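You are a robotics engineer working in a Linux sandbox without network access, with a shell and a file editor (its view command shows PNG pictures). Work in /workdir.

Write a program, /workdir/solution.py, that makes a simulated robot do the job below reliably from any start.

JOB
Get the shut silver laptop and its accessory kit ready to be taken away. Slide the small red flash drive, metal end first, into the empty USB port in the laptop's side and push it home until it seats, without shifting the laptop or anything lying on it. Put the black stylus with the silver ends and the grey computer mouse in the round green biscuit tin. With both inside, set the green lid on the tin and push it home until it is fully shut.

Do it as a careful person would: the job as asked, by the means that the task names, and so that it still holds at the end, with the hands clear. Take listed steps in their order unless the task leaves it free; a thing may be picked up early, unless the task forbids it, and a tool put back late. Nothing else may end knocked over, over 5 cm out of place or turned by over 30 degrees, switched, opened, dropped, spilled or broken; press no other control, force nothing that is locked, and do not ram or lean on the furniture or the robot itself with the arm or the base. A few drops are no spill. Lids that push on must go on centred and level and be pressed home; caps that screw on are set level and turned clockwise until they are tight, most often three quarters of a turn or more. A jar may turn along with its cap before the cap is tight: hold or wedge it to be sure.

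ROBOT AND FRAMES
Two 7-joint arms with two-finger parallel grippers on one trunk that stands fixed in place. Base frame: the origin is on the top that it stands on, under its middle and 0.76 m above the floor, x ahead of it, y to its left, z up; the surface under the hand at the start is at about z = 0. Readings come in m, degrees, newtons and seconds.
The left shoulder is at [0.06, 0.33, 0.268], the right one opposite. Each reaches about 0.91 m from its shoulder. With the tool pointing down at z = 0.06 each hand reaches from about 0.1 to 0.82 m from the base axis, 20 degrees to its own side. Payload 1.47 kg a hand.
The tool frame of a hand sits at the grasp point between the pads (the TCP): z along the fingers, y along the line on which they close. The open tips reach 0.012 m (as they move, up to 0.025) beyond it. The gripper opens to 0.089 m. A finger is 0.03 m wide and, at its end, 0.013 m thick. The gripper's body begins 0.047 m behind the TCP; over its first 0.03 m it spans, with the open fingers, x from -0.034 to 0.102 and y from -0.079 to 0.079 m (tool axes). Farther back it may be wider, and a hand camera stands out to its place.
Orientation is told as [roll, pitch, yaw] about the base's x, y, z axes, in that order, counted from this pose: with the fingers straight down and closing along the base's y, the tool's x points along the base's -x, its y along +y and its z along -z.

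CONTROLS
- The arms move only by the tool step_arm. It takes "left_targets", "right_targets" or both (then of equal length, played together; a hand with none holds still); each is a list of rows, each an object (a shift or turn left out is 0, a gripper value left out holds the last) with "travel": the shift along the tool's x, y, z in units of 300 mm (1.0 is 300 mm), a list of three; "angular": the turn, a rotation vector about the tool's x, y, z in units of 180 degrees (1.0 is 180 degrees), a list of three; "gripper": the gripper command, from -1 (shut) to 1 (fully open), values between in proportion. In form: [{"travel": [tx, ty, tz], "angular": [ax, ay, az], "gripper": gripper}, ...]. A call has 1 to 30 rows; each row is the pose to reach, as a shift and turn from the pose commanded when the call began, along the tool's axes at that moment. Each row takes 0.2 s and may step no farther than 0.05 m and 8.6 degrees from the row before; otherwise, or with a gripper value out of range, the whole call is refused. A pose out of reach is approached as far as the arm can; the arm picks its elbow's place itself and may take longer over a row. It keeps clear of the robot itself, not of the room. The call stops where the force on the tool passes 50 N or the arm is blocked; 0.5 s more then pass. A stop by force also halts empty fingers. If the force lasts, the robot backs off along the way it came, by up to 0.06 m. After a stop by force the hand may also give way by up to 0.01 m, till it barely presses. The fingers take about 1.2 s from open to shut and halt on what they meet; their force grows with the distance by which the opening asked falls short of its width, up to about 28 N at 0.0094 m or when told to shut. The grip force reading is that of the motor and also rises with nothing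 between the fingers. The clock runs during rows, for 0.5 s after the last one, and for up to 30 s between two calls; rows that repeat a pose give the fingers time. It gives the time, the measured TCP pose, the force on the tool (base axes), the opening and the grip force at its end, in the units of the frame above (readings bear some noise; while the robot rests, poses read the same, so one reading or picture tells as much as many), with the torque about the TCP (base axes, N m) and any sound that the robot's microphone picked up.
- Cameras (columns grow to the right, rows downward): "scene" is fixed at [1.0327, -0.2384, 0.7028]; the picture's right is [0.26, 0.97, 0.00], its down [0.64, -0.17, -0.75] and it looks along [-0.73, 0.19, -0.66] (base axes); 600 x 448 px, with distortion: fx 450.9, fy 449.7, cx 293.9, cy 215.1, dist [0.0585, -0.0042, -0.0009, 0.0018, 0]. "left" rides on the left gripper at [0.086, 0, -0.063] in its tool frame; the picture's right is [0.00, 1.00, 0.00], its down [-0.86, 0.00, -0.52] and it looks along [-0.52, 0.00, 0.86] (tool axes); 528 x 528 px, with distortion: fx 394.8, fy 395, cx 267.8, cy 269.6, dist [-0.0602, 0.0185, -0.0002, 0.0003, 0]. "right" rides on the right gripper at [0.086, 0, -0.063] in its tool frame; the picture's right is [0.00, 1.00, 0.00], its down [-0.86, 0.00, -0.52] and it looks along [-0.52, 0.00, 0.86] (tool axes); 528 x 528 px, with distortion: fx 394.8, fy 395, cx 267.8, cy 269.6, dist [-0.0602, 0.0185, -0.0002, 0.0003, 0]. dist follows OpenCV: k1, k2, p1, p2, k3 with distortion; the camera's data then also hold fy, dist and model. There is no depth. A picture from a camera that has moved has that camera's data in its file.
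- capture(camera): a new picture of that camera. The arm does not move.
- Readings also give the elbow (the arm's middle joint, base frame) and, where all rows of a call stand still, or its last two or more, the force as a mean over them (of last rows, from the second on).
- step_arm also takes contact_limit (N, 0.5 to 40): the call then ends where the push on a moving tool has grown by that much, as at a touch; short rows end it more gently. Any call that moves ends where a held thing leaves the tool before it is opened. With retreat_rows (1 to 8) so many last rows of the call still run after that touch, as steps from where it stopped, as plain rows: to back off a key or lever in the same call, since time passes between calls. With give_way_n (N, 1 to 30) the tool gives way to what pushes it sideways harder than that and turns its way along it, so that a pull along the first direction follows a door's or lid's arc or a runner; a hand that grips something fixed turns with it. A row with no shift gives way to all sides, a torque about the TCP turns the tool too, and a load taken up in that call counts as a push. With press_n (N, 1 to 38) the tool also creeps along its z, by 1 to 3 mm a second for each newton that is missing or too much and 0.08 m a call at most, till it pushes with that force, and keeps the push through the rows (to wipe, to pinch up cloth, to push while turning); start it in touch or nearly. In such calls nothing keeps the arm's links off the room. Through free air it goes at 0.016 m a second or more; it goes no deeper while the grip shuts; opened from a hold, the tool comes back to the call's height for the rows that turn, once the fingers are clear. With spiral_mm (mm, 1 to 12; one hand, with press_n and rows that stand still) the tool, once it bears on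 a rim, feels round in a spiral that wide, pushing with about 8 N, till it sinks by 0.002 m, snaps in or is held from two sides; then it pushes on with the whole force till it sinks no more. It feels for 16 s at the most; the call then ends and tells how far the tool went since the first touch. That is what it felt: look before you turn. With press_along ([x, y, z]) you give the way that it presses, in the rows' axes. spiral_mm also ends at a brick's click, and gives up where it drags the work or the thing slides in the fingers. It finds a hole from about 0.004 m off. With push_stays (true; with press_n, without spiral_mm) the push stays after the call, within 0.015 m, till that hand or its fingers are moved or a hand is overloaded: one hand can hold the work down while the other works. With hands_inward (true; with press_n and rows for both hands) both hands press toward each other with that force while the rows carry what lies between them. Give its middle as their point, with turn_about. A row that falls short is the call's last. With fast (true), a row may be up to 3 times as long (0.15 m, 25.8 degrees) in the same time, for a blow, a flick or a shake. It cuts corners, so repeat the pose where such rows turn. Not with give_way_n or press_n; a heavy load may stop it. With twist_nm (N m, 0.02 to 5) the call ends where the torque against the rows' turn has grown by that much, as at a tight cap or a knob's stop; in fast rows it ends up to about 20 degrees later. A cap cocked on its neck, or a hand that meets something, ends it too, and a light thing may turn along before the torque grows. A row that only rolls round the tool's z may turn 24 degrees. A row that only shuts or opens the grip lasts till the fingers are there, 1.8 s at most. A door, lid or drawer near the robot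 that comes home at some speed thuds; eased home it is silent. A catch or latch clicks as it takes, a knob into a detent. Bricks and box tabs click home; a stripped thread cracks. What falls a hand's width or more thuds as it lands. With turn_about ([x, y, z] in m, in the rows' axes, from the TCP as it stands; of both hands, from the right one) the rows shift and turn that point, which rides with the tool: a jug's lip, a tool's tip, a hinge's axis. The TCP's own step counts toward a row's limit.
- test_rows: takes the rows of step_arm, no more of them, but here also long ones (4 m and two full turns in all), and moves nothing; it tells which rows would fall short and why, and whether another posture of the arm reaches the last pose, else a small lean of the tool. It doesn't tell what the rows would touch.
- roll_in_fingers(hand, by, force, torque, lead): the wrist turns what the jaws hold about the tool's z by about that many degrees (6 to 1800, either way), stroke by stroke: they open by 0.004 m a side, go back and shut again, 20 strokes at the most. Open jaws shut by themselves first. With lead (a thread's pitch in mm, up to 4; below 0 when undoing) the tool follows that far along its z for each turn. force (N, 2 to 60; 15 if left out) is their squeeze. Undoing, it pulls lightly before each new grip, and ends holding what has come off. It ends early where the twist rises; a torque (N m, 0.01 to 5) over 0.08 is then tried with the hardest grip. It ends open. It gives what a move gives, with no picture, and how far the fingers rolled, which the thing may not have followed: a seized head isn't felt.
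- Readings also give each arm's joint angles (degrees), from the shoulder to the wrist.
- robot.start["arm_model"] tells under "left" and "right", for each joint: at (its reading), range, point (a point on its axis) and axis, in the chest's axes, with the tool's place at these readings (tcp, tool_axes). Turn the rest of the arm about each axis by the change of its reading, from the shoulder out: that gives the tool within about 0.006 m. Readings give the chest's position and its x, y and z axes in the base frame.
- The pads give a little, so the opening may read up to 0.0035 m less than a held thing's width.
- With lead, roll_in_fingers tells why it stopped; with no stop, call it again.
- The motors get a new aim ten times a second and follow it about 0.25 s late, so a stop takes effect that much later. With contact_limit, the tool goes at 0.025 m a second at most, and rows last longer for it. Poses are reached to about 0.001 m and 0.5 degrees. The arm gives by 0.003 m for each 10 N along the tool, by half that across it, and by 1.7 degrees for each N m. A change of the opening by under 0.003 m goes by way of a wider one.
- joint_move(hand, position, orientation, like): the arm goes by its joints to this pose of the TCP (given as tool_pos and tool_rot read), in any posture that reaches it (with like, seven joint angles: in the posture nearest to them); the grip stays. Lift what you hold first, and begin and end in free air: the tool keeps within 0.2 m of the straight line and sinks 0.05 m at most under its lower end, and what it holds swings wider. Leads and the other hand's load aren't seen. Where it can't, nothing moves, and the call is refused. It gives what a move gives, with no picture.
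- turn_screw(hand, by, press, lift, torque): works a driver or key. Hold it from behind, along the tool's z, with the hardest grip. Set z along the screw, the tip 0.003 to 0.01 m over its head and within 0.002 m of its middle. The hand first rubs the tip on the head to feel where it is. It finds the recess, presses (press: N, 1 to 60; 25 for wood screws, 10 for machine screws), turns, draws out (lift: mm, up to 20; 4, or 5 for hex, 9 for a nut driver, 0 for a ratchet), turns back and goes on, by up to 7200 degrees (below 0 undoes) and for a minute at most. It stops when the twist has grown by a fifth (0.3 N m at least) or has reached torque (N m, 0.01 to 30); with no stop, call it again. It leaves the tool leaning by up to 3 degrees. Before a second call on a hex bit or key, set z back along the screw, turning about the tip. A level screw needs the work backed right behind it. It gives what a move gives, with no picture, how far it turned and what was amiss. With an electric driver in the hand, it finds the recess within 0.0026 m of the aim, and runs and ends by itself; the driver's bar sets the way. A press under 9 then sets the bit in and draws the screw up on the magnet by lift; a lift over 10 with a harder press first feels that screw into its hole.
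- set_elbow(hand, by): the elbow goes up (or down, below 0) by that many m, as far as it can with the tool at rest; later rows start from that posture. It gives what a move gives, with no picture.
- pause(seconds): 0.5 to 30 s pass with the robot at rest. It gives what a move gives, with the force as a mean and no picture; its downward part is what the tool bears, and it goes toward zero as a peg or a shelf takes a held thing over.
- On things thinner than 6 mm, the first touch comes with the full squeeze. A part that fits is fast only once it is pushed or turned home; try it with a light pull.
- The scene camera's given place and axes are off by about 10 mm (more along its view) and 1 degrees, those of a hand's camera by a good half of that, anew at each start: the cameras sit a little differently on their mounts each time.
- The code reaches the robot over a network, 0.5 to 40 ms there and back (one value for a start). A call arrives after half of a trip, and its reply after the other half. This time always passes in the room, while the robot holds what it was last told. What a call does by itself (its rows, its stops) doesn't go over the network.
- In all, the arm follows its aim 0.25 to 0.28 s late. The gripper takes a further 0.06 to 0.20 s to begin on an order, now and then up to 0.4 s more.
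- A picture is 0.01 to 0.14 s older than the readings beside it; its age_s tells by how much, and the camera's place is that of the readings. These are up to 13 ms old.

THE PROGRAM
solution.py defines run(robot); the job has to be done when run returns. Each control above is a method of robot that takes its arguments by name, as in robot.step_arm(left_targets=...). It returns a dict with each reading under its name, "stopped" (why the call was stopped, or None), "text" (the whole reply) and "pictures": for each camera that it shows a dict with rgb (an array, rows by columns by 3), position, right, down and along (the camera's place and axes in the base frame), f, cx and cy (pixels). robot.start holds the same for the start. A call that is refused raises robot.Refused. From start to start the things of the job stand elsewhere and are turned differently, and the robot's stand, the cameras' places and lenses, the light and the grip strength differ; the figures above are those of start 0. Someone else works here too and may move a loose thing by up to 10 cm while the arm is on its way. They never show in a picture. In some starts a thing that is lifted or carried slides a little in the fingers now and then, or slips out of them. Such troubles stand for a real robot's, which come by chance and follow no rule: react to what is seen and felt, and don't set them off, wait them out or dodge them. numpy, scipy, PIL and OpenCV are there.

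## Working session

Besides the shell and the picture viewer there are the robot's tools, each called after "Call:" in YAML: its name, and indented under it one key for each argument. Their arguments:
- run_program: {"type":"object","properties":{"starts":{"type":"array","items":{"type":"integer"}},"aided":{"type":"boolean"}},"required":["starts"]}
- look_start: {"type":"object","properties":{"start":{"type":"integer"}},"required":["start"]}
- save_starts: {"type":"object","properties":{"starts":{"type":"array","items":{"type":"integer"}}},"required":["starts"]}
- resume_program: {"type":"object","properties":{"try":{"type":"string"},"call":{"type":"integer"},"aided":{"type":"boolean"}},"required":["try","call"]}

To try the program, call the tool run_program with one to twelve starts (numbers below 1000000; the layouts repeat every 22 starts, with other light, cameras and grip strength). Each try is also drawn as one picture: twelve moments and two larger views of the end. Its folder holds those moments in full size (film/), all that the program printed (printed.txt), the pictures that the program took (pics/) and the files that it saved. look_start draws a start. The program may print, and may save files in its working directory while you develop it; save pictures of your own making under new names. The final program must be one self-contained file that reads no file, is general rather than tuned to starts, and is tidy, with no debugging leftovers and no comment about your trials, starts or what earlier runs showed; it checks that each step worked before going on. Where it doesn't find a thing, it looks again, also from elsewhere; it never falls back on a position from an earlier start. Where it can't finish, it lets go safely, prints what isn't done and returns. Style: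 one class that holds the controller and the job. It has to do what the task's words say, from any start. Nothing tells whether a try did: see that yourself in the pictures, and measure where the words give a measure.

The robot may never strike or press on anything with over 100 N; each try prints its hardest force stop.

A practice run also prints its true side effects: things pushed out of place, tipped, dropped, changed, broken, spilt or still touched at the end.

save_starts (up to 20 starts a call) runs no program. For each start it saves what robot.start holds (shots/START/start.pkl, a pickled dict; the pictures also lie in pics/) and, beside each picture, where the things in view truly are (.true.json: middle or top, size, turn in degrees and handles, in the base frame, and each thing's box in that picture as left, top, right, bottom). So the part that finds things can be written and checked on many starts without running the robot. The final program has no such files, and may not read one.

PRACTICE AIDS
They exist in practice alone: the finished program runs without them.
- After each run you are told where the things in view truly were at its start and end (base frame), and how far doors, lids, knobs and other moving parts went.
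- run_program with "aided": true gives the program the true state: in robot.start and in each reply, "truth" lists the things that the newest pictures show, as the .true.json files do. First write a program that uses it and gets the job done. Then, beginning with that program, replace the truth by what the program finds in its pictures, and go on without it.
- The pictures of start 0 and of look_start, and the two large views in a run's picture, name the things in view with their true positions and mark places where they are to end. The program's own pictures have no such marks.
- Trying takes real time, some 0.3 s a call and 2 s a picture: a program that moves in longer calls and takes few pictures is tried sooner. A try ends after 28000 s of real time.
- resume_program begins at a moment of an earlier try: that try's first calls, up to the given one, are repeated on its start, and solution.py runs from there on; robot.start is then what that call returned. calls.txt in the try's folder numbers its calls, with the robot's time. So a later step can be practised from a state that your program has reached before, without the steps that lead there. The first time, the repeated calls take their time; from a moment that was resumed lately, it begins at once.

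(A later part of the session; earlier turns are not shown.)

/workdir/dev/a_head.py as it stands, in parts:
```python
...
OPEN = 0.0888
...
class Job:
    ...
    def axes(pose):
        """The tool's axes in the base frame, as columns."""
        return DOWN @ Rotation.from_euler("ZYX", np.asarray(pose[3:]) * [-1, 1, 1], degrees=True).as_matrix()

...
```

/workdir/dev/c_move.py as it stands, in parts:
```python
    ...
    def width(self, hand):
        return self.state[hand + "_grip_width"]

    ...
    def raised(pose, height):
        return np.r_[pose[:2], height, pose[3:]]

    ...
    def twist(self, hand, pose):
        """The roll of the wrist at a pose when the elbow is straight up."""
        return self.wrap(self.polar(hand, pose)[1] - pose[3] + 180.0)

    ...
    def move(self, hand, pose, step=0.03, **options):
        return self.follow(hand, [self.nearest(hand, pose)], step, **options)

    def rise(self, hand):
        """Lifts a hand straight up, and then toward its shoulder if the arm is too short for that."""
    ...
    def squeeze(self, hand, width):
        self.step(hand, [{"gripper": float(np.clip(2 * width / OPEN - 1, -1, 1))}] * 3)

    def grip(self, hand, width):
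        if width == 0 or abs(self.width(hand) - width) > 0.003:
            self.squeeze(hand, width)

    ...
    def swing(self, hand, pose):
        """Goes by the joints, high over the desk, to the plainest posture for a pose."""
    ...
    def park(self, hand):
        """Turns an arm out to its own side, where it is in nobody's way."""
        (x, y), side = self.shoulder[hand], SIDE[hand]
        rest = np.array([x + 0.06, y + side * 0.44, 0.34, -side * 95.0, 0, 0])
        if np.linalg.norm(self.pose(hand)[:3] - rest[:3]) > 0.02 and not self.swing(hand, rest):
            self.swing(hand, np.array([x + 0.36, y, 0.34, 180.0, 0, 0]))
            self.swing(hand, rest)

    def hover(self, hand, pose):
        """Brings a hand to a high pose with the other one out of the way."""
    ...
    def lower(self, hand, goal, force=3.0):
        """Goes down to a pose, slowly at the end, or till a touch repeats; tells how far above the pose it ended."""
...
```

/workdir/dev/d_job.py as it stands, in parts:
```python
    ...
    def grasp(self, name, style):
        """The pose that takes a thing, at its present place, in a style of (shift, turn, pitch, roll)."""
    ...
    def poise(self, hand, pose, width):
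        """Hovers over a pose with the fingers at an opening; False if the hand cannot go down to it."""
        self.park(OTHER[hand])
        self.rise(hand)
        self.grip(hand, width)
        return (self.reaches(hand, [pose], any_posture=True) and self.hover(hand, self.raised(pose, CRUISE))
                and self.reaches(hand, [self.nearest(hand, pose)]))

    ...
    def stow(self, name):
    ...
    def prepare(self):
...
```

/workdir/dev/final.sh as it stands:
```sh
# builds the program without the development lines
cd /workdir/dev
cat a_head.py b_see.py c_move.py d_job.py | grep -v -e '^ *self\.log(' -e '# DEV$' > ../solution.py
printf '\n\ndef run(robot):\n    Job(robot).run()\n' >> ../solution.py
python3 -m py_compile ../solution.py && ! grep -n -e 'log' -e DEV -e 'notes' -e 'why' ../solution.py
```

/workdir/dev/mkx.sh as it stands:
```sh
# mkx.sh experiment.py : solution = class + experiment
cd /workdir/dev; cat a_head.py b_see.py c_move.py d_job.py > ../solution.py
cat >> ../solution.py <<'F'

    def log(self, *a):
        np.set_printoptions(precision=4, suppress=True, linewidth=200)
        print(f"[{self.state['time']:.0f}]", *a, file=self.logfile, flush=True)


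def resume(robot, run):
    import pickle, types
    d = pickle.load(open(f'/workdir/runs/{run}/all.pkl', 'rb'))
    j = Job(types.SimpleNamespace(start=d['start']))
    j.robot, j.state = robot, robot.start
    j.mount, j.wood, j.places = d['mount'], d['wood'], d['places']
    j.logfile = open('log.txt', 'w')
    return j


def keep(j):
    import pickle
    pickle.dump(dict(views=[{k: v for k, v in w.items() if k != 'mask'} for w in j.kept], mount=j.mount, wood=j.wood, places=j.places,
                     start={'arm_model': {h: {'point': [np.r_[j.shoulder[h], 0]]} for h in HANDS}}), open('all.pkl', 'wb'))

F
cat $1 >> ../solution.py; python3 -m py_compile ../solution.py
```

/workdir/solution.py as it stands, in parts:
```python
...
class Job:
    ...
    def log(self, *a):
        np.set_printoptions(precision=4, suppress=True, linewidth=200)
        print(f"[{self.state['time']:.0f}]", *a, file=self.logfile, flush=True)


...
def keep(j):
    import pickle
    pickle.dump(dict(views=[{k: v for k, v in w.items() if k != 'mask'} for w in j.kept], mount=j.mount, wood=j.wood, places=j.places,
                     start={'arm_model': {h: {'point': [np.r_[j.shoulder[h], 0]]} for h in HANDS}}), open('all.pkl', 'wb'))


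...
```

Call:
run_program:
  starts: [1160,1182,1204,1226]
  aided: true

```text
start 1160: the program ran to its end; ended at 420 s after 254 calls; force stops 0; side effects: mouse tipped; picture: runs/080_start1160/film.png
truly, at the start (base frame, m): stylus middle [0.205, -0.243, 0.005], turned -177.0 degrees; tin top [0.253, 0.037, 0.004], turned -31.0 degrees; computer mouse middle [0.299, -0.156, 0.019], turned 105.0 degrees; biscuit tin middle [0.253, 0.037, 0.043], turned -31.0 degrees; kitchen scale tare button middle [0.503, 0.135, 0.06], slid to -0.0 (shut 0.0, open 0.002); kitchen scale middle [0.589, 0.19, 0.053], turned -90.0 degrees; laptop lid middle [0.548, 0.15, 0.014], turned to -0.0 degrees (shut 0.0, open 105.0); memory card middle [0.342, -0.315, 0.001], turned -20.0 degrees; mug middle [0.48, -0.41, 0.053], turned 115.0 degrees; notebook middle [0.59, 0.19, 0.037], turned 0.0 degrees; laptop middle [0.55, 0.15, 0.007], turned -85.0 degrees; lid middle [0.28, 0.31, 0.017], turned -90.0 degrees; flash drive middle [0.486, -0.12, 0.004], turned -90.0 degrees; notebook middle [0.59, 0.19, 0.025], turned 0.0 degrees; stylus stand middle [0.575, -0.31, 0.025], turned -90.0 degrees; pencil middle [0.669, -0.344, 0.089], turned -9.0 degrees
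truly, at the end (base frame, m): stylus middle [0.205, -0.243, 0.005], turned -177.0 degrees; tin top [0.334, 0.12, 0.004], turned -105.0 degrees; computer mouse middle [0.365, -0.088, 0.018], turned -97.0 degrees; biscuit tin middle [0.334, 0.12, 0.043], turned -105.0 degrees; memory card middle [0.342, -0.315, 0.001], turned -20.0 degrees; flash drive middle [0.486, -0.12, 0.004], turned -90.0 degrees; mug middle [0.48, -0.41, 0.053], turned 115.0 degrees; folded glasses middle [0.228, 0.87, 0.021], turned -86.0 degrees; stylus stand middle [0.575, -0.31, 0.025], turned -90.0 degrees; stylus middle [0.262, -0.41, 0.005], turned -82.0 degrees; coaster middle [0.487, -0.426, 0.003], turned -90.0 degrees; power bank middle [0.315, 0.77, 0.012], turned -90.0 degrees; pencil middle [0.669, -0.344, 0.089], turned -9.0 degrees; kitchen scale tare button middle [0.503, 0.135, 0.06], slid to -0.0 (shut 0.0, open 0.002); memory card middle [0.625, -0.002, 0.009], turned 5.0 degrees; teaspoon middle [0.5, -0.505, 0.007], turned -6.0 degrees
truly, parts that move: kitchen scale tare button slides from 0 (shut) to 2 (open) mm: -0 at the start, -0 to -0 on the way, -0 at the end; laptop lid turns from 0 (shut) to 105 (open) degrees: -0 at the start, -0 to -0 on the way, -0 at the end; kitchen timer dial turns from 0 (shut) to 355 (open) degrees: 0 at the start, 0 to 0 on the way, 0 at the end

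start 1182: the program ran to its end; ended at 402 s after 249 calls; force stops 0; side effects: mouse tipped; picture: runs/080_start1182/film.png
truly, at the start (base frame, m): stylus middle [0.205, -0.243, 0.005], turned -177.0 degrees; tin top [0.253, 0.037, 0.004], turned -31.0 degrees; computer mouse middle [0.299, -0.156, 0.019], turned 105.0 degrees; biscuit tin middle [0.253, 0.037, 0.043], turned -31.0 degrees; kitchen scale tare button middle [0.503, 0.135, 0.06], slid to -0.0 (shut 0.0, open 0.002); kitchen scale middle [0.589, 0.19, 0.053], turned -90.0 degrees; notebook middle [0.59, 0.19, 0.037], turned 0.0 degrees; laptop lid middle [0.548, 0.15, 0.014], turned to -0.0 degrees (shut 0.0, open 105.0); memory card middle [0.342, -0.315, 0.001], turned -20.0 degrees; notebook middle [0.59, 0.19, 0.025], turned 0.0 degrees; laptop middle [0.55, 0.15, 0.007], turned -85.0 degrees; mug middle [0.48, -0.41, 0.053], turned 115.0 degrees; flash drive middle [0.486, -0.12, 0.004], turned -90.0 degrees; stylus stand middle [0.575, -0.31, 0.025], turned -90.0 degrees; pencil middle [0.669, -0.344, 0.089], turned -9.0 degrees; lid middle [0.28, 0.31, 0.017], turned -90.0 degrees
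truly, at the end (base frame, m): stylus middle [0.205, -0.243, 0.005], turned -177.0 degrees; tin top [0.231, -0.014, 0.004], turned -32.0 degrees; computer mouse middle [0.352, -0.112, 0.018], turned 49.0 degrees; biscuit tin middle [0.231, -0.014, 0.043], turned -32.0 degrees; memory card middle [0.342, -0.315, 0.001], turned -20.0 degrees; flash drive middle [0.486, -0.12, 0.004], turned -90.0 degrees; mug middle [0.48, -0.41, 0.053], turned 115.0 degrees; folded glasses middle [0.228, 0.87, 0.021], turned -86.0 degrees; stylus stand middle [0.575, -0.31, 0.025], turned -90.0 degrees; stylus middle [0.262, -0.41, 0.005], turned -82.0 degrees; coaster middle [0.487, -0.426, 0.003], turned -90.0 degrees; power bank middle [0.315, 0.77, 0.012], turned -90.0 degrees; pencil middle [0.669, -0.344, 0.089], turned -9.0 degrees; pen middle [0.683, -0.372, 0.075], turned 49.0 degrees; marker pen middle [0.697, -0.333, 0.072], turned 37.0 degrees; kitchen scale tare button middle [0.503, 0.135, 0.06], slid to -0.0 (shut 0.0, open 0.002)
truly, parts that move: kitchen scale tare button slides from 0 (shut) to 2 (open) mm: -0 at the start, -0 to -0 on the way, -0 at the end; laptop lid turns from 0 (shut) to 105 (open) degrees: -0 at the start, -0 to -0 on the way, -0 at the end; kitchen timer dial turns from 0 (shut) to 355 (open) degrees: 0 at the start, 0 to 0 on the way, 0 at the end

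start 1204: the program ran to its end; ended at 428 s after 255 calls; force stops 0; side effects: mouse tipped; tin was pushed out of place; picture: runs/080_start1204/film.png
truly, at the start (base frame, m): stylus middle [0.205, -0.243, 0.005], turned -177.0 degrees; tin top [0.253, 0.037, 0.004], turned -31.0 degrees; computer mouse middle [0.299, -0.156, 0.019], turned 105.0 degrees; biscuit tin middle [0.253, 0.037, 0.043], turned -31.0 degrees; flash drive middle [0.486, -0.12, 0.004], turned -90.0 degrees; kitchen scale tare button middle [0.503, 0.135, 0.06], slid to -0.0 (shut 0.0, open 0.002); memory card middle [0.342, -0.315, 0.001], turned -20.0 degrees; mug middle [0.48, -0.41, 0.053], turned 115.0 degrees; stylus stand middle [0.575, -0.31, 0.025], turned -90.0 degrees; pencil middle [0.669, -0.344, 0.089], turned -9.0 degrees; lid middle [0.28, 0.31, 0.017], turned -90.0 degrees; kitchen scale middle [0.589, 0.19, 0.053], turned -90.0 degrees; coaster middle [0.487, -0.426, 0.003], turned -90.0 degrees; laptop lid middle [0.548, 0.15, 0.014], turned to -0.0 degrees (shut 0.0, open 105.0); pen middle [0.683, -0.372, 0.075], turned 49.0 degrees; notebook middle [0.59, 0.19, 0.037], turned 0.0 degrees
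truly, at the end (base frame, m): stylus middle [0.205, -0.243, 0.005], turned -177.0 degrees; tin top [0.365, -0.063, 0.004], turned -154.0 degrees; computer mouse middle [0.403, -0.199, 0.018], turned -72.0 degrees; biscuit tin middle [0.365, -0.063, 0.043], turned -154.0 degrees; memory card middle [0.342, -0.315, 0.001], turned -20.0 degrees; flash drive middle [0.486, -0.12, 0.004], turned -90.0 degrees; mug middle [0.48, -0.41, 0.053], turned 115.0 degrees; folded glasses middle [0.228, 0.87, 0.021], turned -86.0 degrees; stylus stand middle [0.575, -0.31, 0.025], turned -90.0 degrees; stylus middle [0.262, -0.41, 0.005], turned -82.0 degrees; coaster middle [0.487, -0.426, 0.003], turned -90.0 degrees; power bank middle [0.315, 0.77, 0.012], turned -90.0 degrees; pencil middle [0.669, -0.344, 0.089], turned -9.0 degrees; pen middle [0.683, -0.372, 0.075], turned 49.0 degrees; marker pen middle [0.697, -0.333, 0.072], turned 37.0 degrees; kitchen scale tare button middle [0.503, 0.135, 0.06], slid to -0.0 (shut 0.0, open 0.002)
truly, parts that move: kitchen scale tare button slides from 0 (shut) to 2 (open) mm: -0 at the start, -0 to -0 on the way, -0 at the end; laptop lid turns from 0 (shut) to 105 (open) degrees: -0 at the start, -0 to -0 on the way, -0 at the end; kitchen timer dial turns from 0 (shut) to 355 (open) degrees: 0 at the start, 0 to 0 on the way, 0 at the end

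start 1226: the program ran to its end; ended at 411 s after 249 calls; force stops 0; side effects: mouse tipped; picture: runs/080_start1226/film.png
truly, at the start (base frame, m): stylus middle [0.205, -0.243, 0.005], turned -177.0 degrees; tin top [0.253, 0.037, 0.004], turned -31.0 degrees; computer mouse middle [0.299, -0.156, 0.019], turned 105.0 degrees; biscuit tin middle [0.253, 0.037, 0.043], turned -31.0 degrees; kitchen scale tare button middle [0.503, 0.135, 0.06], slid to -0.0 (shut 0.0, open 0.002); kitchen scale middle [0.589, 0.19, 0.053], turned -90.0 degrees; laptop lid middle [0.548, 0.15, 0.014], turned to -0.0 degrees (shut 0.0, open 105.0); notebook middle [0.59, 0.19, 0.037], turned 0.0 degrees; notebook middle [0.59, 0.19, 0.025], turned 0.0 degrees; laptop middle [0.55, 0.15, 0.007], turned -85.0 degrees; memory card middle [0.342, -0.315, 0.001], turned -20.0 degrees; flash drive middle [0.486, -0.12, 0.004], turned -90.0 degrees; mug middle [0.48, -0.41, 0.053], turned 115.0 degrees; stylus stand middle [0.575, -0.31, 0.025], turned -90.0 degrees; pencil middle [0.669, -0.344, 0.089], turned -9.0 degrees; lid middle [0.28, 0.31, 0.017], turned -90.0 degrees
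truly, at the end (base frame, m): stylus middle [0.205, -0.243, 0.005], turned -177.0 degrees; tin top [0.253, 0.037, 0.004], turned -31.0 degrees; computer mouse middle [0.304, -0.099, 0.018], turned -84.0 degrees; biscuit tin middle [0.253, 0.037, 0.043], turned -31.0 degrees; memory card middle [0.342, -0.315, 0.001], turned -20.0 degrees; flash drive middle [0.486, -0.12, 0.004], turned -90.0 degrees; mug middle [0.48, -0.41, 0.053], turned 115.0 degrees; stylus stand middle [0.575, -0.31, 0.025], turned -90.0 degrees; folded glasses middle [0.228, 0.87, 0.021], turned -86.0 degrees; stylus middle [0.262, -0.41, 0.005], turned -82.0 degrees; coaster middle [0.487, -0.426, 0.003], turned -90.0 degrees; pencil middle [0.669, -0.344, 0.089], turned -9.0 degrees; power bank middle [0.315, 0.77, 0.012], turned -90.0 degrees; pen middle [0.683, -0.372, 0.075], turned 49.0 degrees; marker pen middle [0.697, -0.333, 0.072], turned 37.0 degrees; memory card middle [0.625, -0.002, 0.009], turned 5.0 degrees
truly, parts that move: kitchen scale tare button slides from 0 (shut) to 2 (open) mm: -0 at the start, -0 to -0 on the way, -0 at the end; laptop lid turns from 0 (shut) to 105 (open) degrees: -0 at the start, -0 to -0 on the way, -0 at the end; kitchen timer dial turns from 0 (shut) to 355 (open) degrees: 0 at the start, 0 to 0 on the way, 0 at the end
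```

```bash
cd /workdir; for f in runs/080*/log.txt; do echo $f; grep "roll" $f | sed -E "s/'name.*'centre'//; s/'size.*'yaw'//; s/'foot.*//" ; sed -n '/NOW STOW/,$p' $f | cut -c1-200; done
```

```text
runs/080_start1160/log.txt
[104] roll 67.538146823681 {: [0.359, -0.057, 0.018], : -21.0, 'tilt': 175, 
[131] roll 67.1507799308688 {: [0.36, -0.057, 0.018], : -23.0, 'tilt': 175, 
[160] roll 70.99646846395756 {: [0.361, -0.058, 0.018], : -27.0, 'tilt': 175, 
[190] roll 79.37671501161168 {: [0.419, -0.091, 0.018], : -27.0, 'tilt': 175, 
[224] roll 70.80919805249378 {: [0.423, -0.095, 0.018], : -25.0, 'tilt': 166, 
[257] roll 73.26315066224637 {: [0.375, -0.133, 0.018], : -88.0, 'tilt': 164, 
[283] roll 76.81982819732457 {: [0.363, -0.127, 0.018], : -82.0, 'tilt': 164, 
[310] roll 66.89577887252746 {: [0.362, -0.132, 0.018], : -89.0, 'tilt': 164, 
[338] roll 73.05285497697677 {: [0.366, -0.084, 0.018], : -123.0, 'tilt': 175, 
[368] roll 71.90784755769795 {: [0.371, -0.109, 0.018], : -106.0, 'tilt': 164, 
[394] roll 69.4151675498729 {: [0.37, -0.128, 0.018], : -71.0, 'tilt': 175, 
[420] roll 85.88533840743884 {: [0.365, -0.088, 0.018], : -97.0, 'tilt': 175, 
[420] NOW STOW
[420] DONE
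runs/080_start1182/log.txt
[101] roll 71.67996295942598 {: [0.362, -0.101, 0.019], : 85.0, 'tilt': 14, 
[127] roll 71.57364497982032 {: [0.359, -0.098, 0.019], : 84.0, 'tilt': 14, 
[154] roll 81.67512941026635 {: [0.359, -0.115, 0.019], : 104.0, 'tilt': 0, 
[180] roll 79.73023606788198 {: [0.377, -0.114, 0.019], : 86.0, 'tilt': 0, 
[205] roll 66.78948874406156 {: [0.351, -0.119, 0.019], : 84.0, 'tilt': 14, 
[233] roll 86.69672678564457 {: [0.355, -0.118, 0.019], : 81.0, 'tilt': 14, 
[259] roll 87.45044373043268 {: [0.342, -0.214, 0.018], : 148.0, 'tilt': 175, 
[285] roll 85.96499555271929 {: [0.339, -0.226, 0.018], : 144.0, 'tilt': 164, 
[314] roll 72.40851664042462 {: [0.347, -0.11, 0.019], : -159.0, 'tilt': 165, 
[346] roll 67.47011393600111 {: [0.373, -0.112, 0.018], : 96.0, 'tilt': 164, 
[377] roll 78.1140369387846 {: [0.358, -0.109, 0.018], : 87.0, 'tilt': 164, 
[402] roll 75.04763822412212 {: [0.352, -0.112, 0.018], : 49.0, 'tilt': 175, 
[402] NOW STOW
[402] DONE
runs/080_start1204/log.txt
[102] roll 66.62768913896602 {: [0.362, -0.12, 0.019], : 82.0, 'tilt': 0, 
[127] roll 66.31468723412853 {: [0.351, -0.06, 0.018], : -46.0, 'tilt': 175, 
[155] roll 73.52263257365307 {: [0.406, -0.11, 0.018], : -60.0, 'tilt': 175, 
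[186] roll 68.77416920524638 {: [0.413, -0.135, 0.018], : -78.0, 'tilt': 175, 
[215] roll 74.9192542750846 {: [0.415, -0.135, 0.018], : -79.0, 'tilt': 175, 
[243] roll 76.70462807477612 {: [0.416, -0.134, 0.018], : -79.0, 'tilt': 175, 
[271] roll 67.96356506877072 {: [0.414, -0.134, 0.018], : -85.0, 'tilt': 175, 
[304] roll 85.34126464910771 {: [0.414, -0.127, 0.018], : -81.0, 'tilt': 175, 
[335] roll 77.33279168405578 {: [0.411, -0.135, 0.018], : -87.0, 'tilt': 175, 
[368] roll 87.54952994378789 {: [0.412, -0.19, 0.018], : -76.0, 'tilt': 175, 
[398] roll 69.47182272268746 {: [0.377, -0.118, 0.018], : -56.0, 'tilt': 164, 
[428] roll 70.51091897887284 {: [0.403, -0.199, 0.018], : -72.0, 'tilt': 175, 
[428] NOW STOW
[428] DONE
runs/080_start1226/log.txt
[100] roll 66.40827659077964 {: [0.339, -0.11, 0.019], : 98.0, 'tilt': 14, 
[129] roll 68.37036539275367 {: [0.362, -0.14, 0.019], : 87.0, 'tilt': 0, 
[154] roll 78.57204344080829 {: [0.376, -0.095, 0.019], : 71.0, 'tilt': 0, 
[185] roll 87.74248081334716 {: [0.388, -0.099, 0.019], : 53.0, 'tilt': 0, 
[216] roll 73.94709094014324 {: [0.385, -0.103, 0.019], : 56.0, 'tilt': 0, 
[246] roll 81.92542234850885 {: [0.375, -0.075, 0.019], : 85.0, 'tilt': 14, 
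[273] roll 69.59087804514101 {: [0.352, -0.12, 0.019], : 101.0, 'tilt': 0, 
[301] roll 86.40063347777432 {: [0.374, -0.088, 0.019], : 76.0, 'tilt': 0, 
[330] roll 79.73809345232648 {: [0.369, -0.105, 0.019], : 74.0, 'tilt': 14, 
[358] roll 80.3408015850667 {: [0.349, -0.104, 0.019], : 100.0, 'tilt': 0, 
[385] roll 67.70697005384334 {: [0.377, -0.105, 0.019], : 87.0, 'tilt': 14, 
[411] roll 87.54672714768896 {: [0.304, -0.099, 0.018], : -84.0, 'tilt': 175, 
[411] NOW STOW
[411] DONE
```

View /workdir/runs/065_start1138/pics/111_right.png

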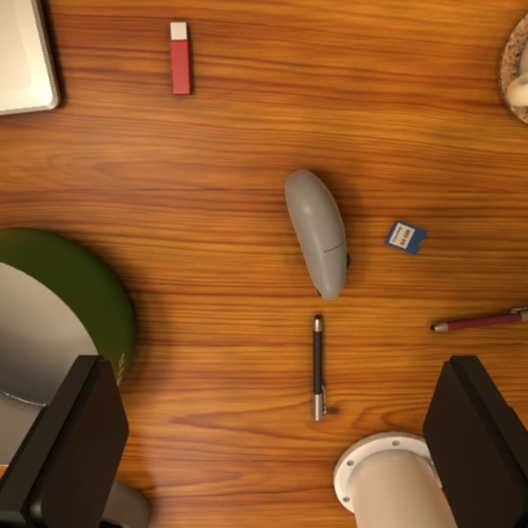

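```bash
cd /workdir; cat runs/065_start1138/res.txt | cut -c1-300; head -5 runs/065_start1138/calls.txt; cat runs/065_start1138/printed.txt | tail; sed -n '/^def run/,$p' runs/065_start1138/solution.py; head -12 runs/076_start1138/log.txt | cut -c1-200; wc -l runs/076_start1138/calls.txt; sed -n 60,95p runs/076_start1138/calls.txt | tr '\n' ';'
```

```text
0 -0.012 12 1 OUT 60.7 9 56.3 z 0.164 flew 0.005 0 stopped in row 8 (right hand): the held thing left the tool; the comma
2 0.018 12 0 held 63.3 27 63.3 left 1.3
3 0.018 12 1 held 62.8 12 62.4 left 9.2
4 0.016 35 1 held 62.7 14 62.7 left 0.8
5 -0.012 12 1 OUT 59.6 11 58.8 z 0.166 flew 0.050 0 stopped in row 13 (right hand): the held thing left the tool; the comm
6 -0.012 12 1 held 59.7 12 59.7 left 1.3
7 -0.012 12 0 OUT 60.4 27 55.4 z 0.164 flew 0.043 83 None
end 8 {'name': 'computer mouse', 'centre': [0.35, -0.234, 0.03], 'size': [0.063, 0.112, 0.038], 'yaw': 142.0, 'tilt': 83, 'foot_top_z': [-0.008, 0.068]}
1 3.7 s joint_move
2 5.1 s step_arm
3 5.1 s test_rows
4 9.0 s joint_move
5 9.0 s test_rows
def run(robot):
    j = Job(robot)
    j.logfile = open('log.txt', 'w')
    res = open('res.txt', 'w')
    h = 'right'
    t = next(t for t in robot.start['truth'] if t['name'] == 'computer mouse')
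    configs = [(-0.012, 12, 0), (0.0, 35, 0), (0.018, 12, 0), (0.018, 12, 1), (0.016, 35, 1), (-0.012, 12, 1)]
    rng = np.random.default_rng(int(abs(robot.start['right_tool_pos'][0]) * 1e4))
    home = np.array([0.36, -0.19])
    j.park('left')
    for cycle in range(42):
        shift, pitch, light = configs[(cycle + 0) % 6] if cycle else configs[rng.integers(6)]
        if cycle % 6 == 5: configs = [configs[i] for i in rng.permutation(6)]
        if t is None or t['centre'][2] < 0.015 or t['centre'][2] > 0.022 or t['tilt'] > 20 or np.linalg.norm(t['centre'][:2] - home) > 0.25:
            print('end', cycle, t, file=res, flush=True)
            break
        j.places['mouse'] = np.r_[t['centre'][:2], t['yaw'] - 90]
        turn = 0 if abs(j.twist(h, np.r_[t['centre'][:2], 0, t['yaw'] - 90])) < 90 else 180
        pose = j.grasp('mouse', (shift, turn, pitch, 0))
        j.grip(h, 0.084)
        if cycle == 0 or j.pose(h)[2] > 0.2:
            j.poise(h, pose, 0.084)
        j.move(h, j.raised(pose, 0.08))
        if j.lower(h, pose) > 0.005:
            j.rise(h); t = truth(robot, ('right', 'scene')); continue
        if light:
            j.step(h, [{"gripper": 2 * 0.054 / OPEN - 1}] * 3)
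            j.step(h, [{"gripper": 2 * (j.width(h) - 0.004) / OPEN - 1}] * 3)
        else:
            j.grip(h, 0.0)
        w0, f0, taken = j.width(h), j.state[h + '_grip_force'], j.pose(h)
        top = j.raised(taken, CARRY)
        goal = np.r_[home, CARRY, taken[3] + np.clip(j.wrap(180 - taken[3], 180), -30, 30), taken[4:]]
        ok = j.follow(h, [top, top + [0.06, -0.03, 0, 25, 0, 0], goal])
        w1, p = j.width(h), j.pose(h)
        out = not ok or w1 < 0.05 or j.state[h + '_grip_force'] < 2
        if not out:
            left = j.lower(h, j.raised(goal, taken[2] - 0.001), 2.0)
            j.grip(h, 0.084)
            j.move(h, j.raised(j.pose(h), 0.12))
            t = truth(robot, ('right', 'scene'))
            print(cycle, shift, pitch, light, 'held', f'{w0*1000:.1f} {f0:.0f} {w1*1000:.1f} left {left*1000:.1f}', file=res, flush=True)
        else:
            why = str(j.state['stopped'])[:70]
            j.grip(h, 0.084); j.rise(h)
            t = truth(robot, ('right', 'scene'))
            if t is None:
                j.park(h); t = truth(robot, ('scene',))
            d = np.linalg.norm(t['centre'][:2] - p[:2]) if t else -1
            print(cycle, shift, pitch, light, 'OUT', f'{w0*1000:.1f} {f0:.0f} {w1*1000:.1f} z {p[2]:.3f} flew {d:.3f}', t and t['tilt'], why, file=res, flush=True)
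[204]   locate tin True [ 0.2529  0.0373 -0.    ] 0.89/1.00
[213]   locate mouse True [ 0.2818 -0.083  15.1049] 0.52/0.89
[216]   locate mouse True [ 0.2828 -0.0836 11.2823] 0.54/0.75 0.62/0.75
[216]   wheel 1.0157503
[267] clearings [[1.17, 0.35, -0.21, 150.0], [1.24, 0.47, -0.21, 180.0]] right
[271]   locate mouse True [ 0.2829 -0.0836 11.1392] 0.54/0.75 0.62/0.75
[271]   orient mouse [0.8014 0.7533]
[280] approach mouse right (0.016, -15, 35, -10) (np.float64(18.21), np.float64(14.1), np.float64(-0.023), 0) [  44.   -8.  -16.  121.   24.   92. -149.]
[282]   locate mouse True [ 0.2839 -0.0821 10.2982] 0.49/0.74 0.62/0.74
[282]  descend mouse shift [ 0.9613  1.1412  0.     -0.8409  0.      0.    ]
[285]   stop right [  0.3049  -0.0814   0.0975  -4.2     35.1    -10.3   ] stopped in row 3 (right hand): the force on the tool changed by as much as was asked; the  None
[286]   stop right [  0.3048  -0.0816   0.0974  -4.1     35.     -10.5   ] stopped in row 1 (right hand): the force on the tool changed by as much as was asked; the  None
409 runs/076_start1138/calls.txt
60 104.5 s step_arm;61 106.2 s step_arm;62 107.9 s step_arm;63 111.1 s step_arm;64 112.8 s step_arm;65 114.2 s step_arm;66 114.2 s capture;67 114.2 s test_rows;68 116.2 s joint_move;69 116.2 s test_rows;70 118.1 s step_arm;71 120.5 s step_arm;72 122.5 s step_arm;73 124.2 s step_arm;74 125.8 s step_arm;75 129.8 s step_arm;76 135.7 s step_arm;77 137.6 s step_arm;78 139.4 s step_arm;79 140.8 s step_arm;80 140.8 s capture;81 141.7 s step_arm;82 144.1 s step_arm;83 145.8 s step_arm;84 148.9 s step_arm;85 149.9 s step_arm;86 152.2 s step_arm;87 153.6 s step_arm;88 153.6 s capture;89 155.3 s step_arm;90 157.6 s joint_move;91 160.6 s joint_move;92 161.6 s pause;93 161.7 s capture;94 164.0 s joint_move;95 165.0 s pause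;
```

```bash
cd /workdir/dev; cat > x55.py <<'E'

def truth(robot, cams=('right', 'scene')):
    for cam in cams:
        for t in robot.capture(camera=cam)['truth']:
            if t['name'] == 'computer mouse':
                return t


def run(robot):
    import traceback
    j = Job(robot)
    j.logfile = open('log.txt', 'w')
    h = 'right'
    try:
        j.prepare()
        t = next(t for t in robot.start['truth'] if t['name'] == 'computer mouse')
        for lean in (7, -7, 0, 12, -12):
            j.park('left')
            j.places['mouse'] = np.r_[t['centre'][:2], t['yaw'] - 90]
            turn = 0 if abs(j.twist(h, np.r_[t['centre'][:2], 0, t['yaw'] - 90])) < 90 else 180
            pose = j.grasp('mouse', (0.0, turn, 0, 0))
            pose[:3] += j.axes(pose)[:, 0] * 0.018
            j.poise(h, pose, 0.084)
            j.move(h, j.raised(pose, 0.08))
            j.lower(h, pose)
            j.grip(h, 0.0)
            j.move(h, j.raised(pose, 0.17))
            j.move(h, np.array([0.40, -0.12, 0.17, 180, 0, 0]))
            p = np.array([0.40, -0.12, 0.17, 180, 0, 90.0])
            if (j.axes(p)[1, 2] < 0): p[5] = -90
            j.move(h, p)
            j.log('right', j.pose(h), j.width(h), j.state['right_elbow'])
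            if j.width(h) > 0.05:
                q = np.array([0.40 - 0.018 - 0.026, -0.116, 0.175, 0, -20, 0])
                j.grip('left', 0.058)
                j.swing('left', np.array([0.33, 0.05, 0.30, 0, -20, 0]))
                j.move('left', q + [-0.03, 0, 0.09, 0, 0, 0])
                j.move('left', q, contact_limit=4.0)
                j.grip('left', 0.0)
                j.log('left', j.pose('left'), j.width('left'))
                j.grip(h, OPEN)
                j.move(h, p + [0, -0.12, 0, 0, 0, 0])
                j.move(h, np.array([0.40, -0.35, 0.3, 180, 0, 0]))
                j.park(h)
                q = np.array([0.34, -0.15, 0.175, 0, -20, lean])
                j.move('left', q)
                j.move('left', j.raised(q, 0.06))
                j.move('left', j.raised(q, 0.02), 0.002, contact_limit=2.0)
                j.log('down', j.pose('left'), j.width('left'))
                j.squeeze('left', j.width('left') + 0.004)
                j.squeeze('left', j.width('left') + 0.006)
                j.squeeze('left', j.width('left') + 0.015)
                j.rise('left')
                j.park('left')
            j.hover(h, np.array([0.36, -0.2, 0.27, 180, 0, 0]))
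            j.grip(h, OPEN)
            t = truth(robot)
            j.log('lean', lean, t)
            if t['tilt'] > 50:
                break
        j.places['mouse'] = np.r_[t['centre'][:2], 0.0] + [0.04, 0.03, 0]
        j.dropped = True
        j.log('NOW STOW')
        if 50 < t['tilt'] < 130:
            j.stow('mouse')
        j.log('DONE')
    except Exception:
        traceback.print_exc(file=j.logfile)
    keep(j)
E
sh mkx.sh x55.py; echo built
```

```text
built
```

Call:
run_program:
  starts: [1160,1182]
  aided: true

```text
start 1160: the program ran to its end; ended at 248 s after 145 calls; force stops 0; side effects: none; picture: runs/081_start1160/film.png
truly, at the start (base frame, m): stylus middle [0.205, -0.243, 0.005], turned -177.0 degrees; tin top [0.253, 0.037, 0.004], turned -31.0 degrees; computer mouse middle [0.299, -0.156, 0.019], turned 105.0 degrees; biscuit tin middle [0.253, 0.037, 0.043], turned -31.0 degrees; kitchen scale tare button middle [0.503, 0.135, 0.06], slid to -0.0 (shut 0.0, open 0.002); kitchen scale middle [0.589, 0.19, 0.053], turned -90.0 degrees; laptop lid middle [0.548, 0.15, 0.014], turned to -0.0 degrees (shut 0.0, open 105.0); memory card middle [0.342, -0.315, 0.001], turned -20.0 degrees; mug middle [0.48, -0.41, 0.053], turned 115.0 degrees; notebook middle [0.59, 0.19, 0.037], turned 0.0 degrees; laptop middle [0.55, 0.15, 0.007], turned -85.0 degrees; lid middle [0.28, 0.31, 0.017], turned -90.0 degrees; flash drive middle [0.486, -0.12, 0.004], turned -90.0 degrees; notebook middle [0.59, 0.19, 0.025], turned 0.0 degrees; stylus stand middle [0.575, -0.31, 0.025], turned -90.0 degrees; pencil middle [0.669, -0.344, 0.089], turned -9.0 degrees
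truly, at the end (base frame, m): stylus middle [0.205, -0.243, 0.005], turned -177.0 degrees; tin top [0.253, 0.037, 0.004], turned -31.0 degrees; computer mouse middle [0.23, 0.025, 0.023], turned 107.0 degrees; biscuit tin middle [0.253, 0.037, 0.043], turned -31.0 degrees; kitchen scale tare button middle [0.503, 0.135, 0.06], slid to -0.0 (shut 0.0, open 0.002); flash drive middle [0.486, -0.12, 0.004], turned -90.0 degrees; power bank middle [0.315, 0.77, 0.012], turned -90.0 degrees; laptop lid middle [0.548, 0.15, 0.014], turned to -0.0 degrees (shut 0.0, open 105.0); lid middle [0.28, 0.31, 0.017], turned -90.0 degrees; laptop middle [0.55, 0.15, 0.007], turned -85.0 degrees; kitchen scale middle [0.589, 0.19, 0.053], turned -90.0 degrees; notebook middle [0.59, 0.19, 0.037], turned 0.0 degrees; memory card middle [0.625, -0.002, 0.009], turned 5.0 degrees; charging cord middle [0.373, 0.634, 0.002]; memory card middle [0.342, -0.315, 0.001], turned -20.0 degrees; notebook middle [0.59, 0.19, 0.025], turned 0.0 degrees
truly, parts that move: kitchen scale tare button slides from 0 (shut) to 2 (open) mm: -0 at the start, -0 to -0 on the way, -0 at the end; laptop lid turns from 0 (shut) to 105 (open) degrees: -0 at the start, -0 to -0 on the way, -0 at the end; kitchen timer dial turns from 0 (shut) to 355 (open) degrees: 0 at the start, 0 to 0 on the way, 0 at the end

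start 1182: the program ran to its end; ended at 224 s after 130 calls; force stops 0; side effects: none; picture: runs/081_start1182/film.png
truly, at the start (base frame, m): stylus middle [0.205, -0.243, 0.005], turned -177.0 degrees; tin top [0.253, 0.037, 0.004], turned -31.0 degrees; computer mouse middle [0.299, -0.156, 0.019], turned 105.0 degrees; biscuit tin middle [0.253, 0.037, 0.043], turned -31.0 degrees; kitchen scale tare button middle [0.503, 0.135, 0.06], slid to -0.0 (shut 0.0, open 0.002); kitchen scale middle [0.589, 0.19, 0.053], turned -90.0 degrees; notebook middle [0.59, 0.19, 0.037], turned 0.0 degrees; laptop lid middle [0.548, 0.15, 0.014], turned to -0.0 degrees (shut 0.0, open 105.0); memory card middle [0.342, -0.315, 0.001], turned -20.0 degrees; notebook middle [0.59, 0.19, 0.025], turned 0.0 degrees; laptop middle [0.55, 0.15, 0.007], turned -85.0 degrees; mug middle [0.48, -0.41, 0.053], turned 115.0 degrees; flash drive middle [0.486, -0.12, 0.004], turned -90.0 degrees; stylus stand middle [0.575, -0.31, 0.025], turned -90.0 degrees; pencil middle [0.669, -0.344, 0.089], turned -9.0 degrees; lid middle [0.28, 0.31, 0.017], turned -90.0 degrees
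truly, at the end (base frame, m): stylus middle [0.205, -0.243, 0.005], turned -177.0 degrees; tin top [0.253, 0.037, 0.004], turned -31.0 degrees; computer mouse middle [0.23, 0.023, 0.023], turned 106.0 degrees; biscuit tin middle [0.253, 0.037, 0.043], turned -31.0 degrees; kitchen scale tare button middle [0.503, 0.135, 0.06], slid to -0.0 (shut 0.0, open 0.002); flash drive middle [0.486, -0.12, 0.004], turned -90.0 degrees; power bank middle [0.315, 0.77, 0.012], turned -90.0 degrees; laptop lid middle [0.548, 0.15, 0.014], turned to -0.0 degrees (shut 0.0, open 105.0); lid middle [0.28, 0.31, 0.017], turned -90.0 degrees; laptop middle [0.55, 0.15, 0.007], turned -85.0 degrees; kitchen scale middle [0.589, 0.19, 0.053], turned -90.0 degrees; notebook middle [0.59, 0.19, 0.037], turned 0.0 degrees; charging cord middle [0.373, 0.634, 0.002]; memory card middle [0.625, -0.002, 0.009], turned 5.0 degrees; memory card middle [0.342, -0.315, 0.001], turned -20.0 degrees; notebook middle [0.59, 0.19, 0.025], turned 0.0 degrees
truly, parts that move: kitchen scale tare button slides from 0 (shut) to 2 (open) mm: -0 at the start, -0 to -0 on the way, -0 at the end; laptop lid turns from 0 (shut) to 105 (open) degrees: -0 at the start, -0 to -0 on the way, -0 at the end; kitchen timer dial turns from 0 (shut) to 355 (open) degrees: 0 at the start, 0 to 0 on the way, 0 at the end
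```

```bash
cd /workdir; for f in runs/081*/log.txt; do echo $f; sed -n '/ right \[/,$p' $f | cut -c1-200; done
```

```text
runs/081_start1160/log.txt
[90] right [  0.4008  -0.1195   0.1678 179.7      0.4     90.2   ] 0.0001 [0.1923, -0.3392, 0.5371]
[96] lean 7 {'name': 'computer mouse', 'centre': [0.389, -0.157, 0.019], 'size': [0.063, 0.112, 0.038], 'yaw': 102.0, 'tilt': 0, 'foot_top_z': [0.0, 0.038]}
[113] right [  0.4004  -0.1212   0.1703 179.6     -0.1     90.1   ] 0.0628 [0.1892, -0.3014, 0.5319]
[126] left [  0.3555  -0.1156   0.1749   0.3    -19.9      0.    ] 0.0356
[141]   stop left [  0.339   -0.1523   0.0364  -0.1    -20.      -7.    ] stopped in row 15 (left hand): the force on the tool changed by as much as was asked; the  None
[141] down [  0.339   -0.1523   0.0364  -0.1    -20.      -7.    ] 0.0356
[154] lean -7 {'name': 'computer mouse', 'centre': [0.362, -0.146, 0.03], 'size': [0.063, 0.112, 0.038], 'yaw': 126.0, 'tilt': 83, 'foot_top_z': [-0.008, 0.068]}
[154] NOW STOW
[164]   locate mouse False [ 0.402 -0.116  0.   ]
[172]   locate mouse False [ 0.402 -0.116  0.   ]
[172]   locate tipped mouse True [ 0.361  -0.144   4.1776] 0.94/0.74
[172]   orient tipped mouse [0.9761 0.4305]
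[190] nudged [-0.0025  0.0466  0.001  -0.0776  0.2    -0.1   ] [0.6, -0.3, 0.4]
[200]   locate mouse True [ 0.3564 -0.101   4.5339] 0.91/0.89
[202]   locate mouse True [ 0.3566 -0.1008  3.2868] 0.95/0.90 0.95/0.90
[202]   wheel 0.4315723
[205]   locate mouse True [ 0.3564 -0.1009  3.4701] 0.95/0.90 0.95/0.90
[205]   orient mouse [0.6073 0.3704]
[215] approach mouse right (0.016, 0, 12, 0) (np.float64(0.01), np.float64(0.1), np.float64(0.015), 0) [  35.   -8.   -2.  118.    6.   81. -152.]
[218]   locate mouse True [ 0.358  -0.1003  2.9236] 0.94/0.88 0.34/0.52 0.24/0.61 0.94/0.88
[218]  descend mouse shift [ 1.6636  0.4241  0.     -0.5465  0.      0.    ]
[225]   locate mouse True [ 0.3595 -0.1012  3.9541] 0.82/0.83 0.82/0.83
[225]  descend mouse shift [ 1.4041 -0.5264  0.      1.0304  0.      0.    ]
[227]  closed mouse 0.0626 [ 0.377  -0.0993  0.0267  2.7    11.8     0.    ]
[227] berth mouse 0.35 (np.float64(0.5486306653631521), array([ 0.2493,  0.0305,  0.0307, 17.7   , 11.8   ,  0.    ]))
[232]   locate tin True [0.2543 0.0377 0.    ] 0.52/0.78 0.62/0.78
[240]  lowered 0.0002999999999999947 0.0626
[248]   locate tin True [0.2535 0.0374 0.0001] 1.00/1.00 1.00/1.00
[248] in tin mouse 0.99 [-0.023 -0.013 16.   ]
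[248] DONE
runs/081_start1182/log.txt
[90] right [  0.3989  -0.1189   0.171  179.9      0.4     90.1   ] 0.0625 [0.1851, -0.3357, 0.5393]
[103] left [  0.3565  -0.1154   0.1753   0.4    -20.1     -0.    ] 0.0356
[118]   stop left [  0.3406  -0.1487   0.0366  -0.2    -19.9      7.2   ] stopped in row 15 (left hand): the force on the tool changed by as much as was asked; the  None
[118] down [  0.3406  -0.1487   0.0366  -0.2    -19.9      7.2   ] 0.0356
[131] lean 7 {'name': 'computer mouse', 'centre': [0.363, -0.152, 0.03], 'size': [0.063, 0.112, 0.038], 'yaw': 120.0, 'tilt': 83, 'foot_top_z': [-0.008, 0.068]}
[131] NOW STOW
[140]   locate mouse False [ 0.403 -0.122  0.   ]
[149]   locate mouse False [ 0.403 -0.122  0.   ]
[149]   locate tipped mouse True [ 0.361  -0.1508 -2.345 ] 0.95/0.71
[149]   orient tipped mouse [0.9851 0.4717]
[166] nudged [ 0.0018  0.0453 -0.0001  0.045   0.      0.2   ] [-0.4, 0.1, 0.1]
[178]   locate mouse True [ 0.3678 -0.1073  3.4493] 0.95/0.87 0.29/0.46
[180]   locate mouse True [ 0.3681 -0.1073  2.2521] 0.95/0.89 0.95/0.89
[180]   wheel 0.40141857
[182]   locate mouse True [ 0.3681 -0.1072  2.0248] 0.95/0.89 0.95/0.90
[182]   orient mouse [0.5965 0.3673]
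[191] approach mouse right (0.016, 0, 12, 0) (np.float64(0.02), np.float64(0.2), np.float64(0.029), 0) [  27.   -7.    4.  116.    6.   81. -153.]
[194]   locate mouse True [ 0.3687 -0.1059  1.359 ] 0.92/0.89 0.92/0.89
[194]  descend mouse shift [ 0.5597  1.0898  0.     -0.6659  0.      0.    ]
[202]   locate mouse True [ 0.37   -0.1078  4.021 ] 0.84/0.80 0.84/0.80
[202]  descend mouse shift [ 1.3256 -1.0564 -0.      2.662   0.      0.    ]
[204]  closed mouse 0.0627 [ 0.3873 -0.1043  0.0269  1.5    12.1     0.    ]
[204] berth mouse 0.38 (np.float64(0.5749398312857881), array([ 0.2489,  0.0304,  0.0309, 16.5   , 12.1   ,  0.    ]))
[209]   locate tin True [ 0.2528  0.038  -0.0003] 0.56/0.78 0.62/0.78
[217]   stop right [ 0.2474  0.0303  0.0336 16.3    11.9    -0.2   ] stopped in row 5 (right hand): the force on the tool changed by as much as was asked; the  None
[217]  lowered 0.0026999999999999975 0.0621
[224]   locate tin True [ 0.2526  0.0376 -0.    ] 1.00/1.00 1.00/1.00
[224] in tin mouse 0.98 [-0.023 -0.015 16.   ]
[224] DONE
```

```bash
cd /workdir/dev; sh final.sh; cp ../solution.py final_082.py; awk 'length>120' ../solution.py | wc -l; wc ../solution.py; python3 -m pyflakes ../solution.py 2>&1 | head; grep -n -i -e 'open(' -e pickle -e truth -e 'start [0-9]' -e 'trial' ../solution.py; python3 -c "print(1408%22)"
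```

```text
212:        tint, cool, light = np.log(green / red * wood[0] / wood[1]), blue / green, green / wood[1]
382:        """Fits the lid to the green in the views however it lies, notes its place and gives its height and axes."""
408:        shade = np.log(self.colours(view, grid).sum(axis=0))
446:        slope = ndimage.gaussian_gradient_magnitude(np.log(self.colours(view, floor).sum(axis=0)), 1.0)
863:        """Opens the fingers a little, notes where the load is left and lifts the hand clear."""
0
 1240  7807 67571 ../solution.py
python3.13: No module named pyflakes
387:        def tilted(trials):
388:            return Rotation.from_rotvec(np.insert(trials[3:], 2, 0, axis=0).T).as_matrix()
390:        def misfit(trials):
391:            points = trials[:3].T[:, None] + np.einsum("sij,nj->sni", tilted(trials), rings)
0
```

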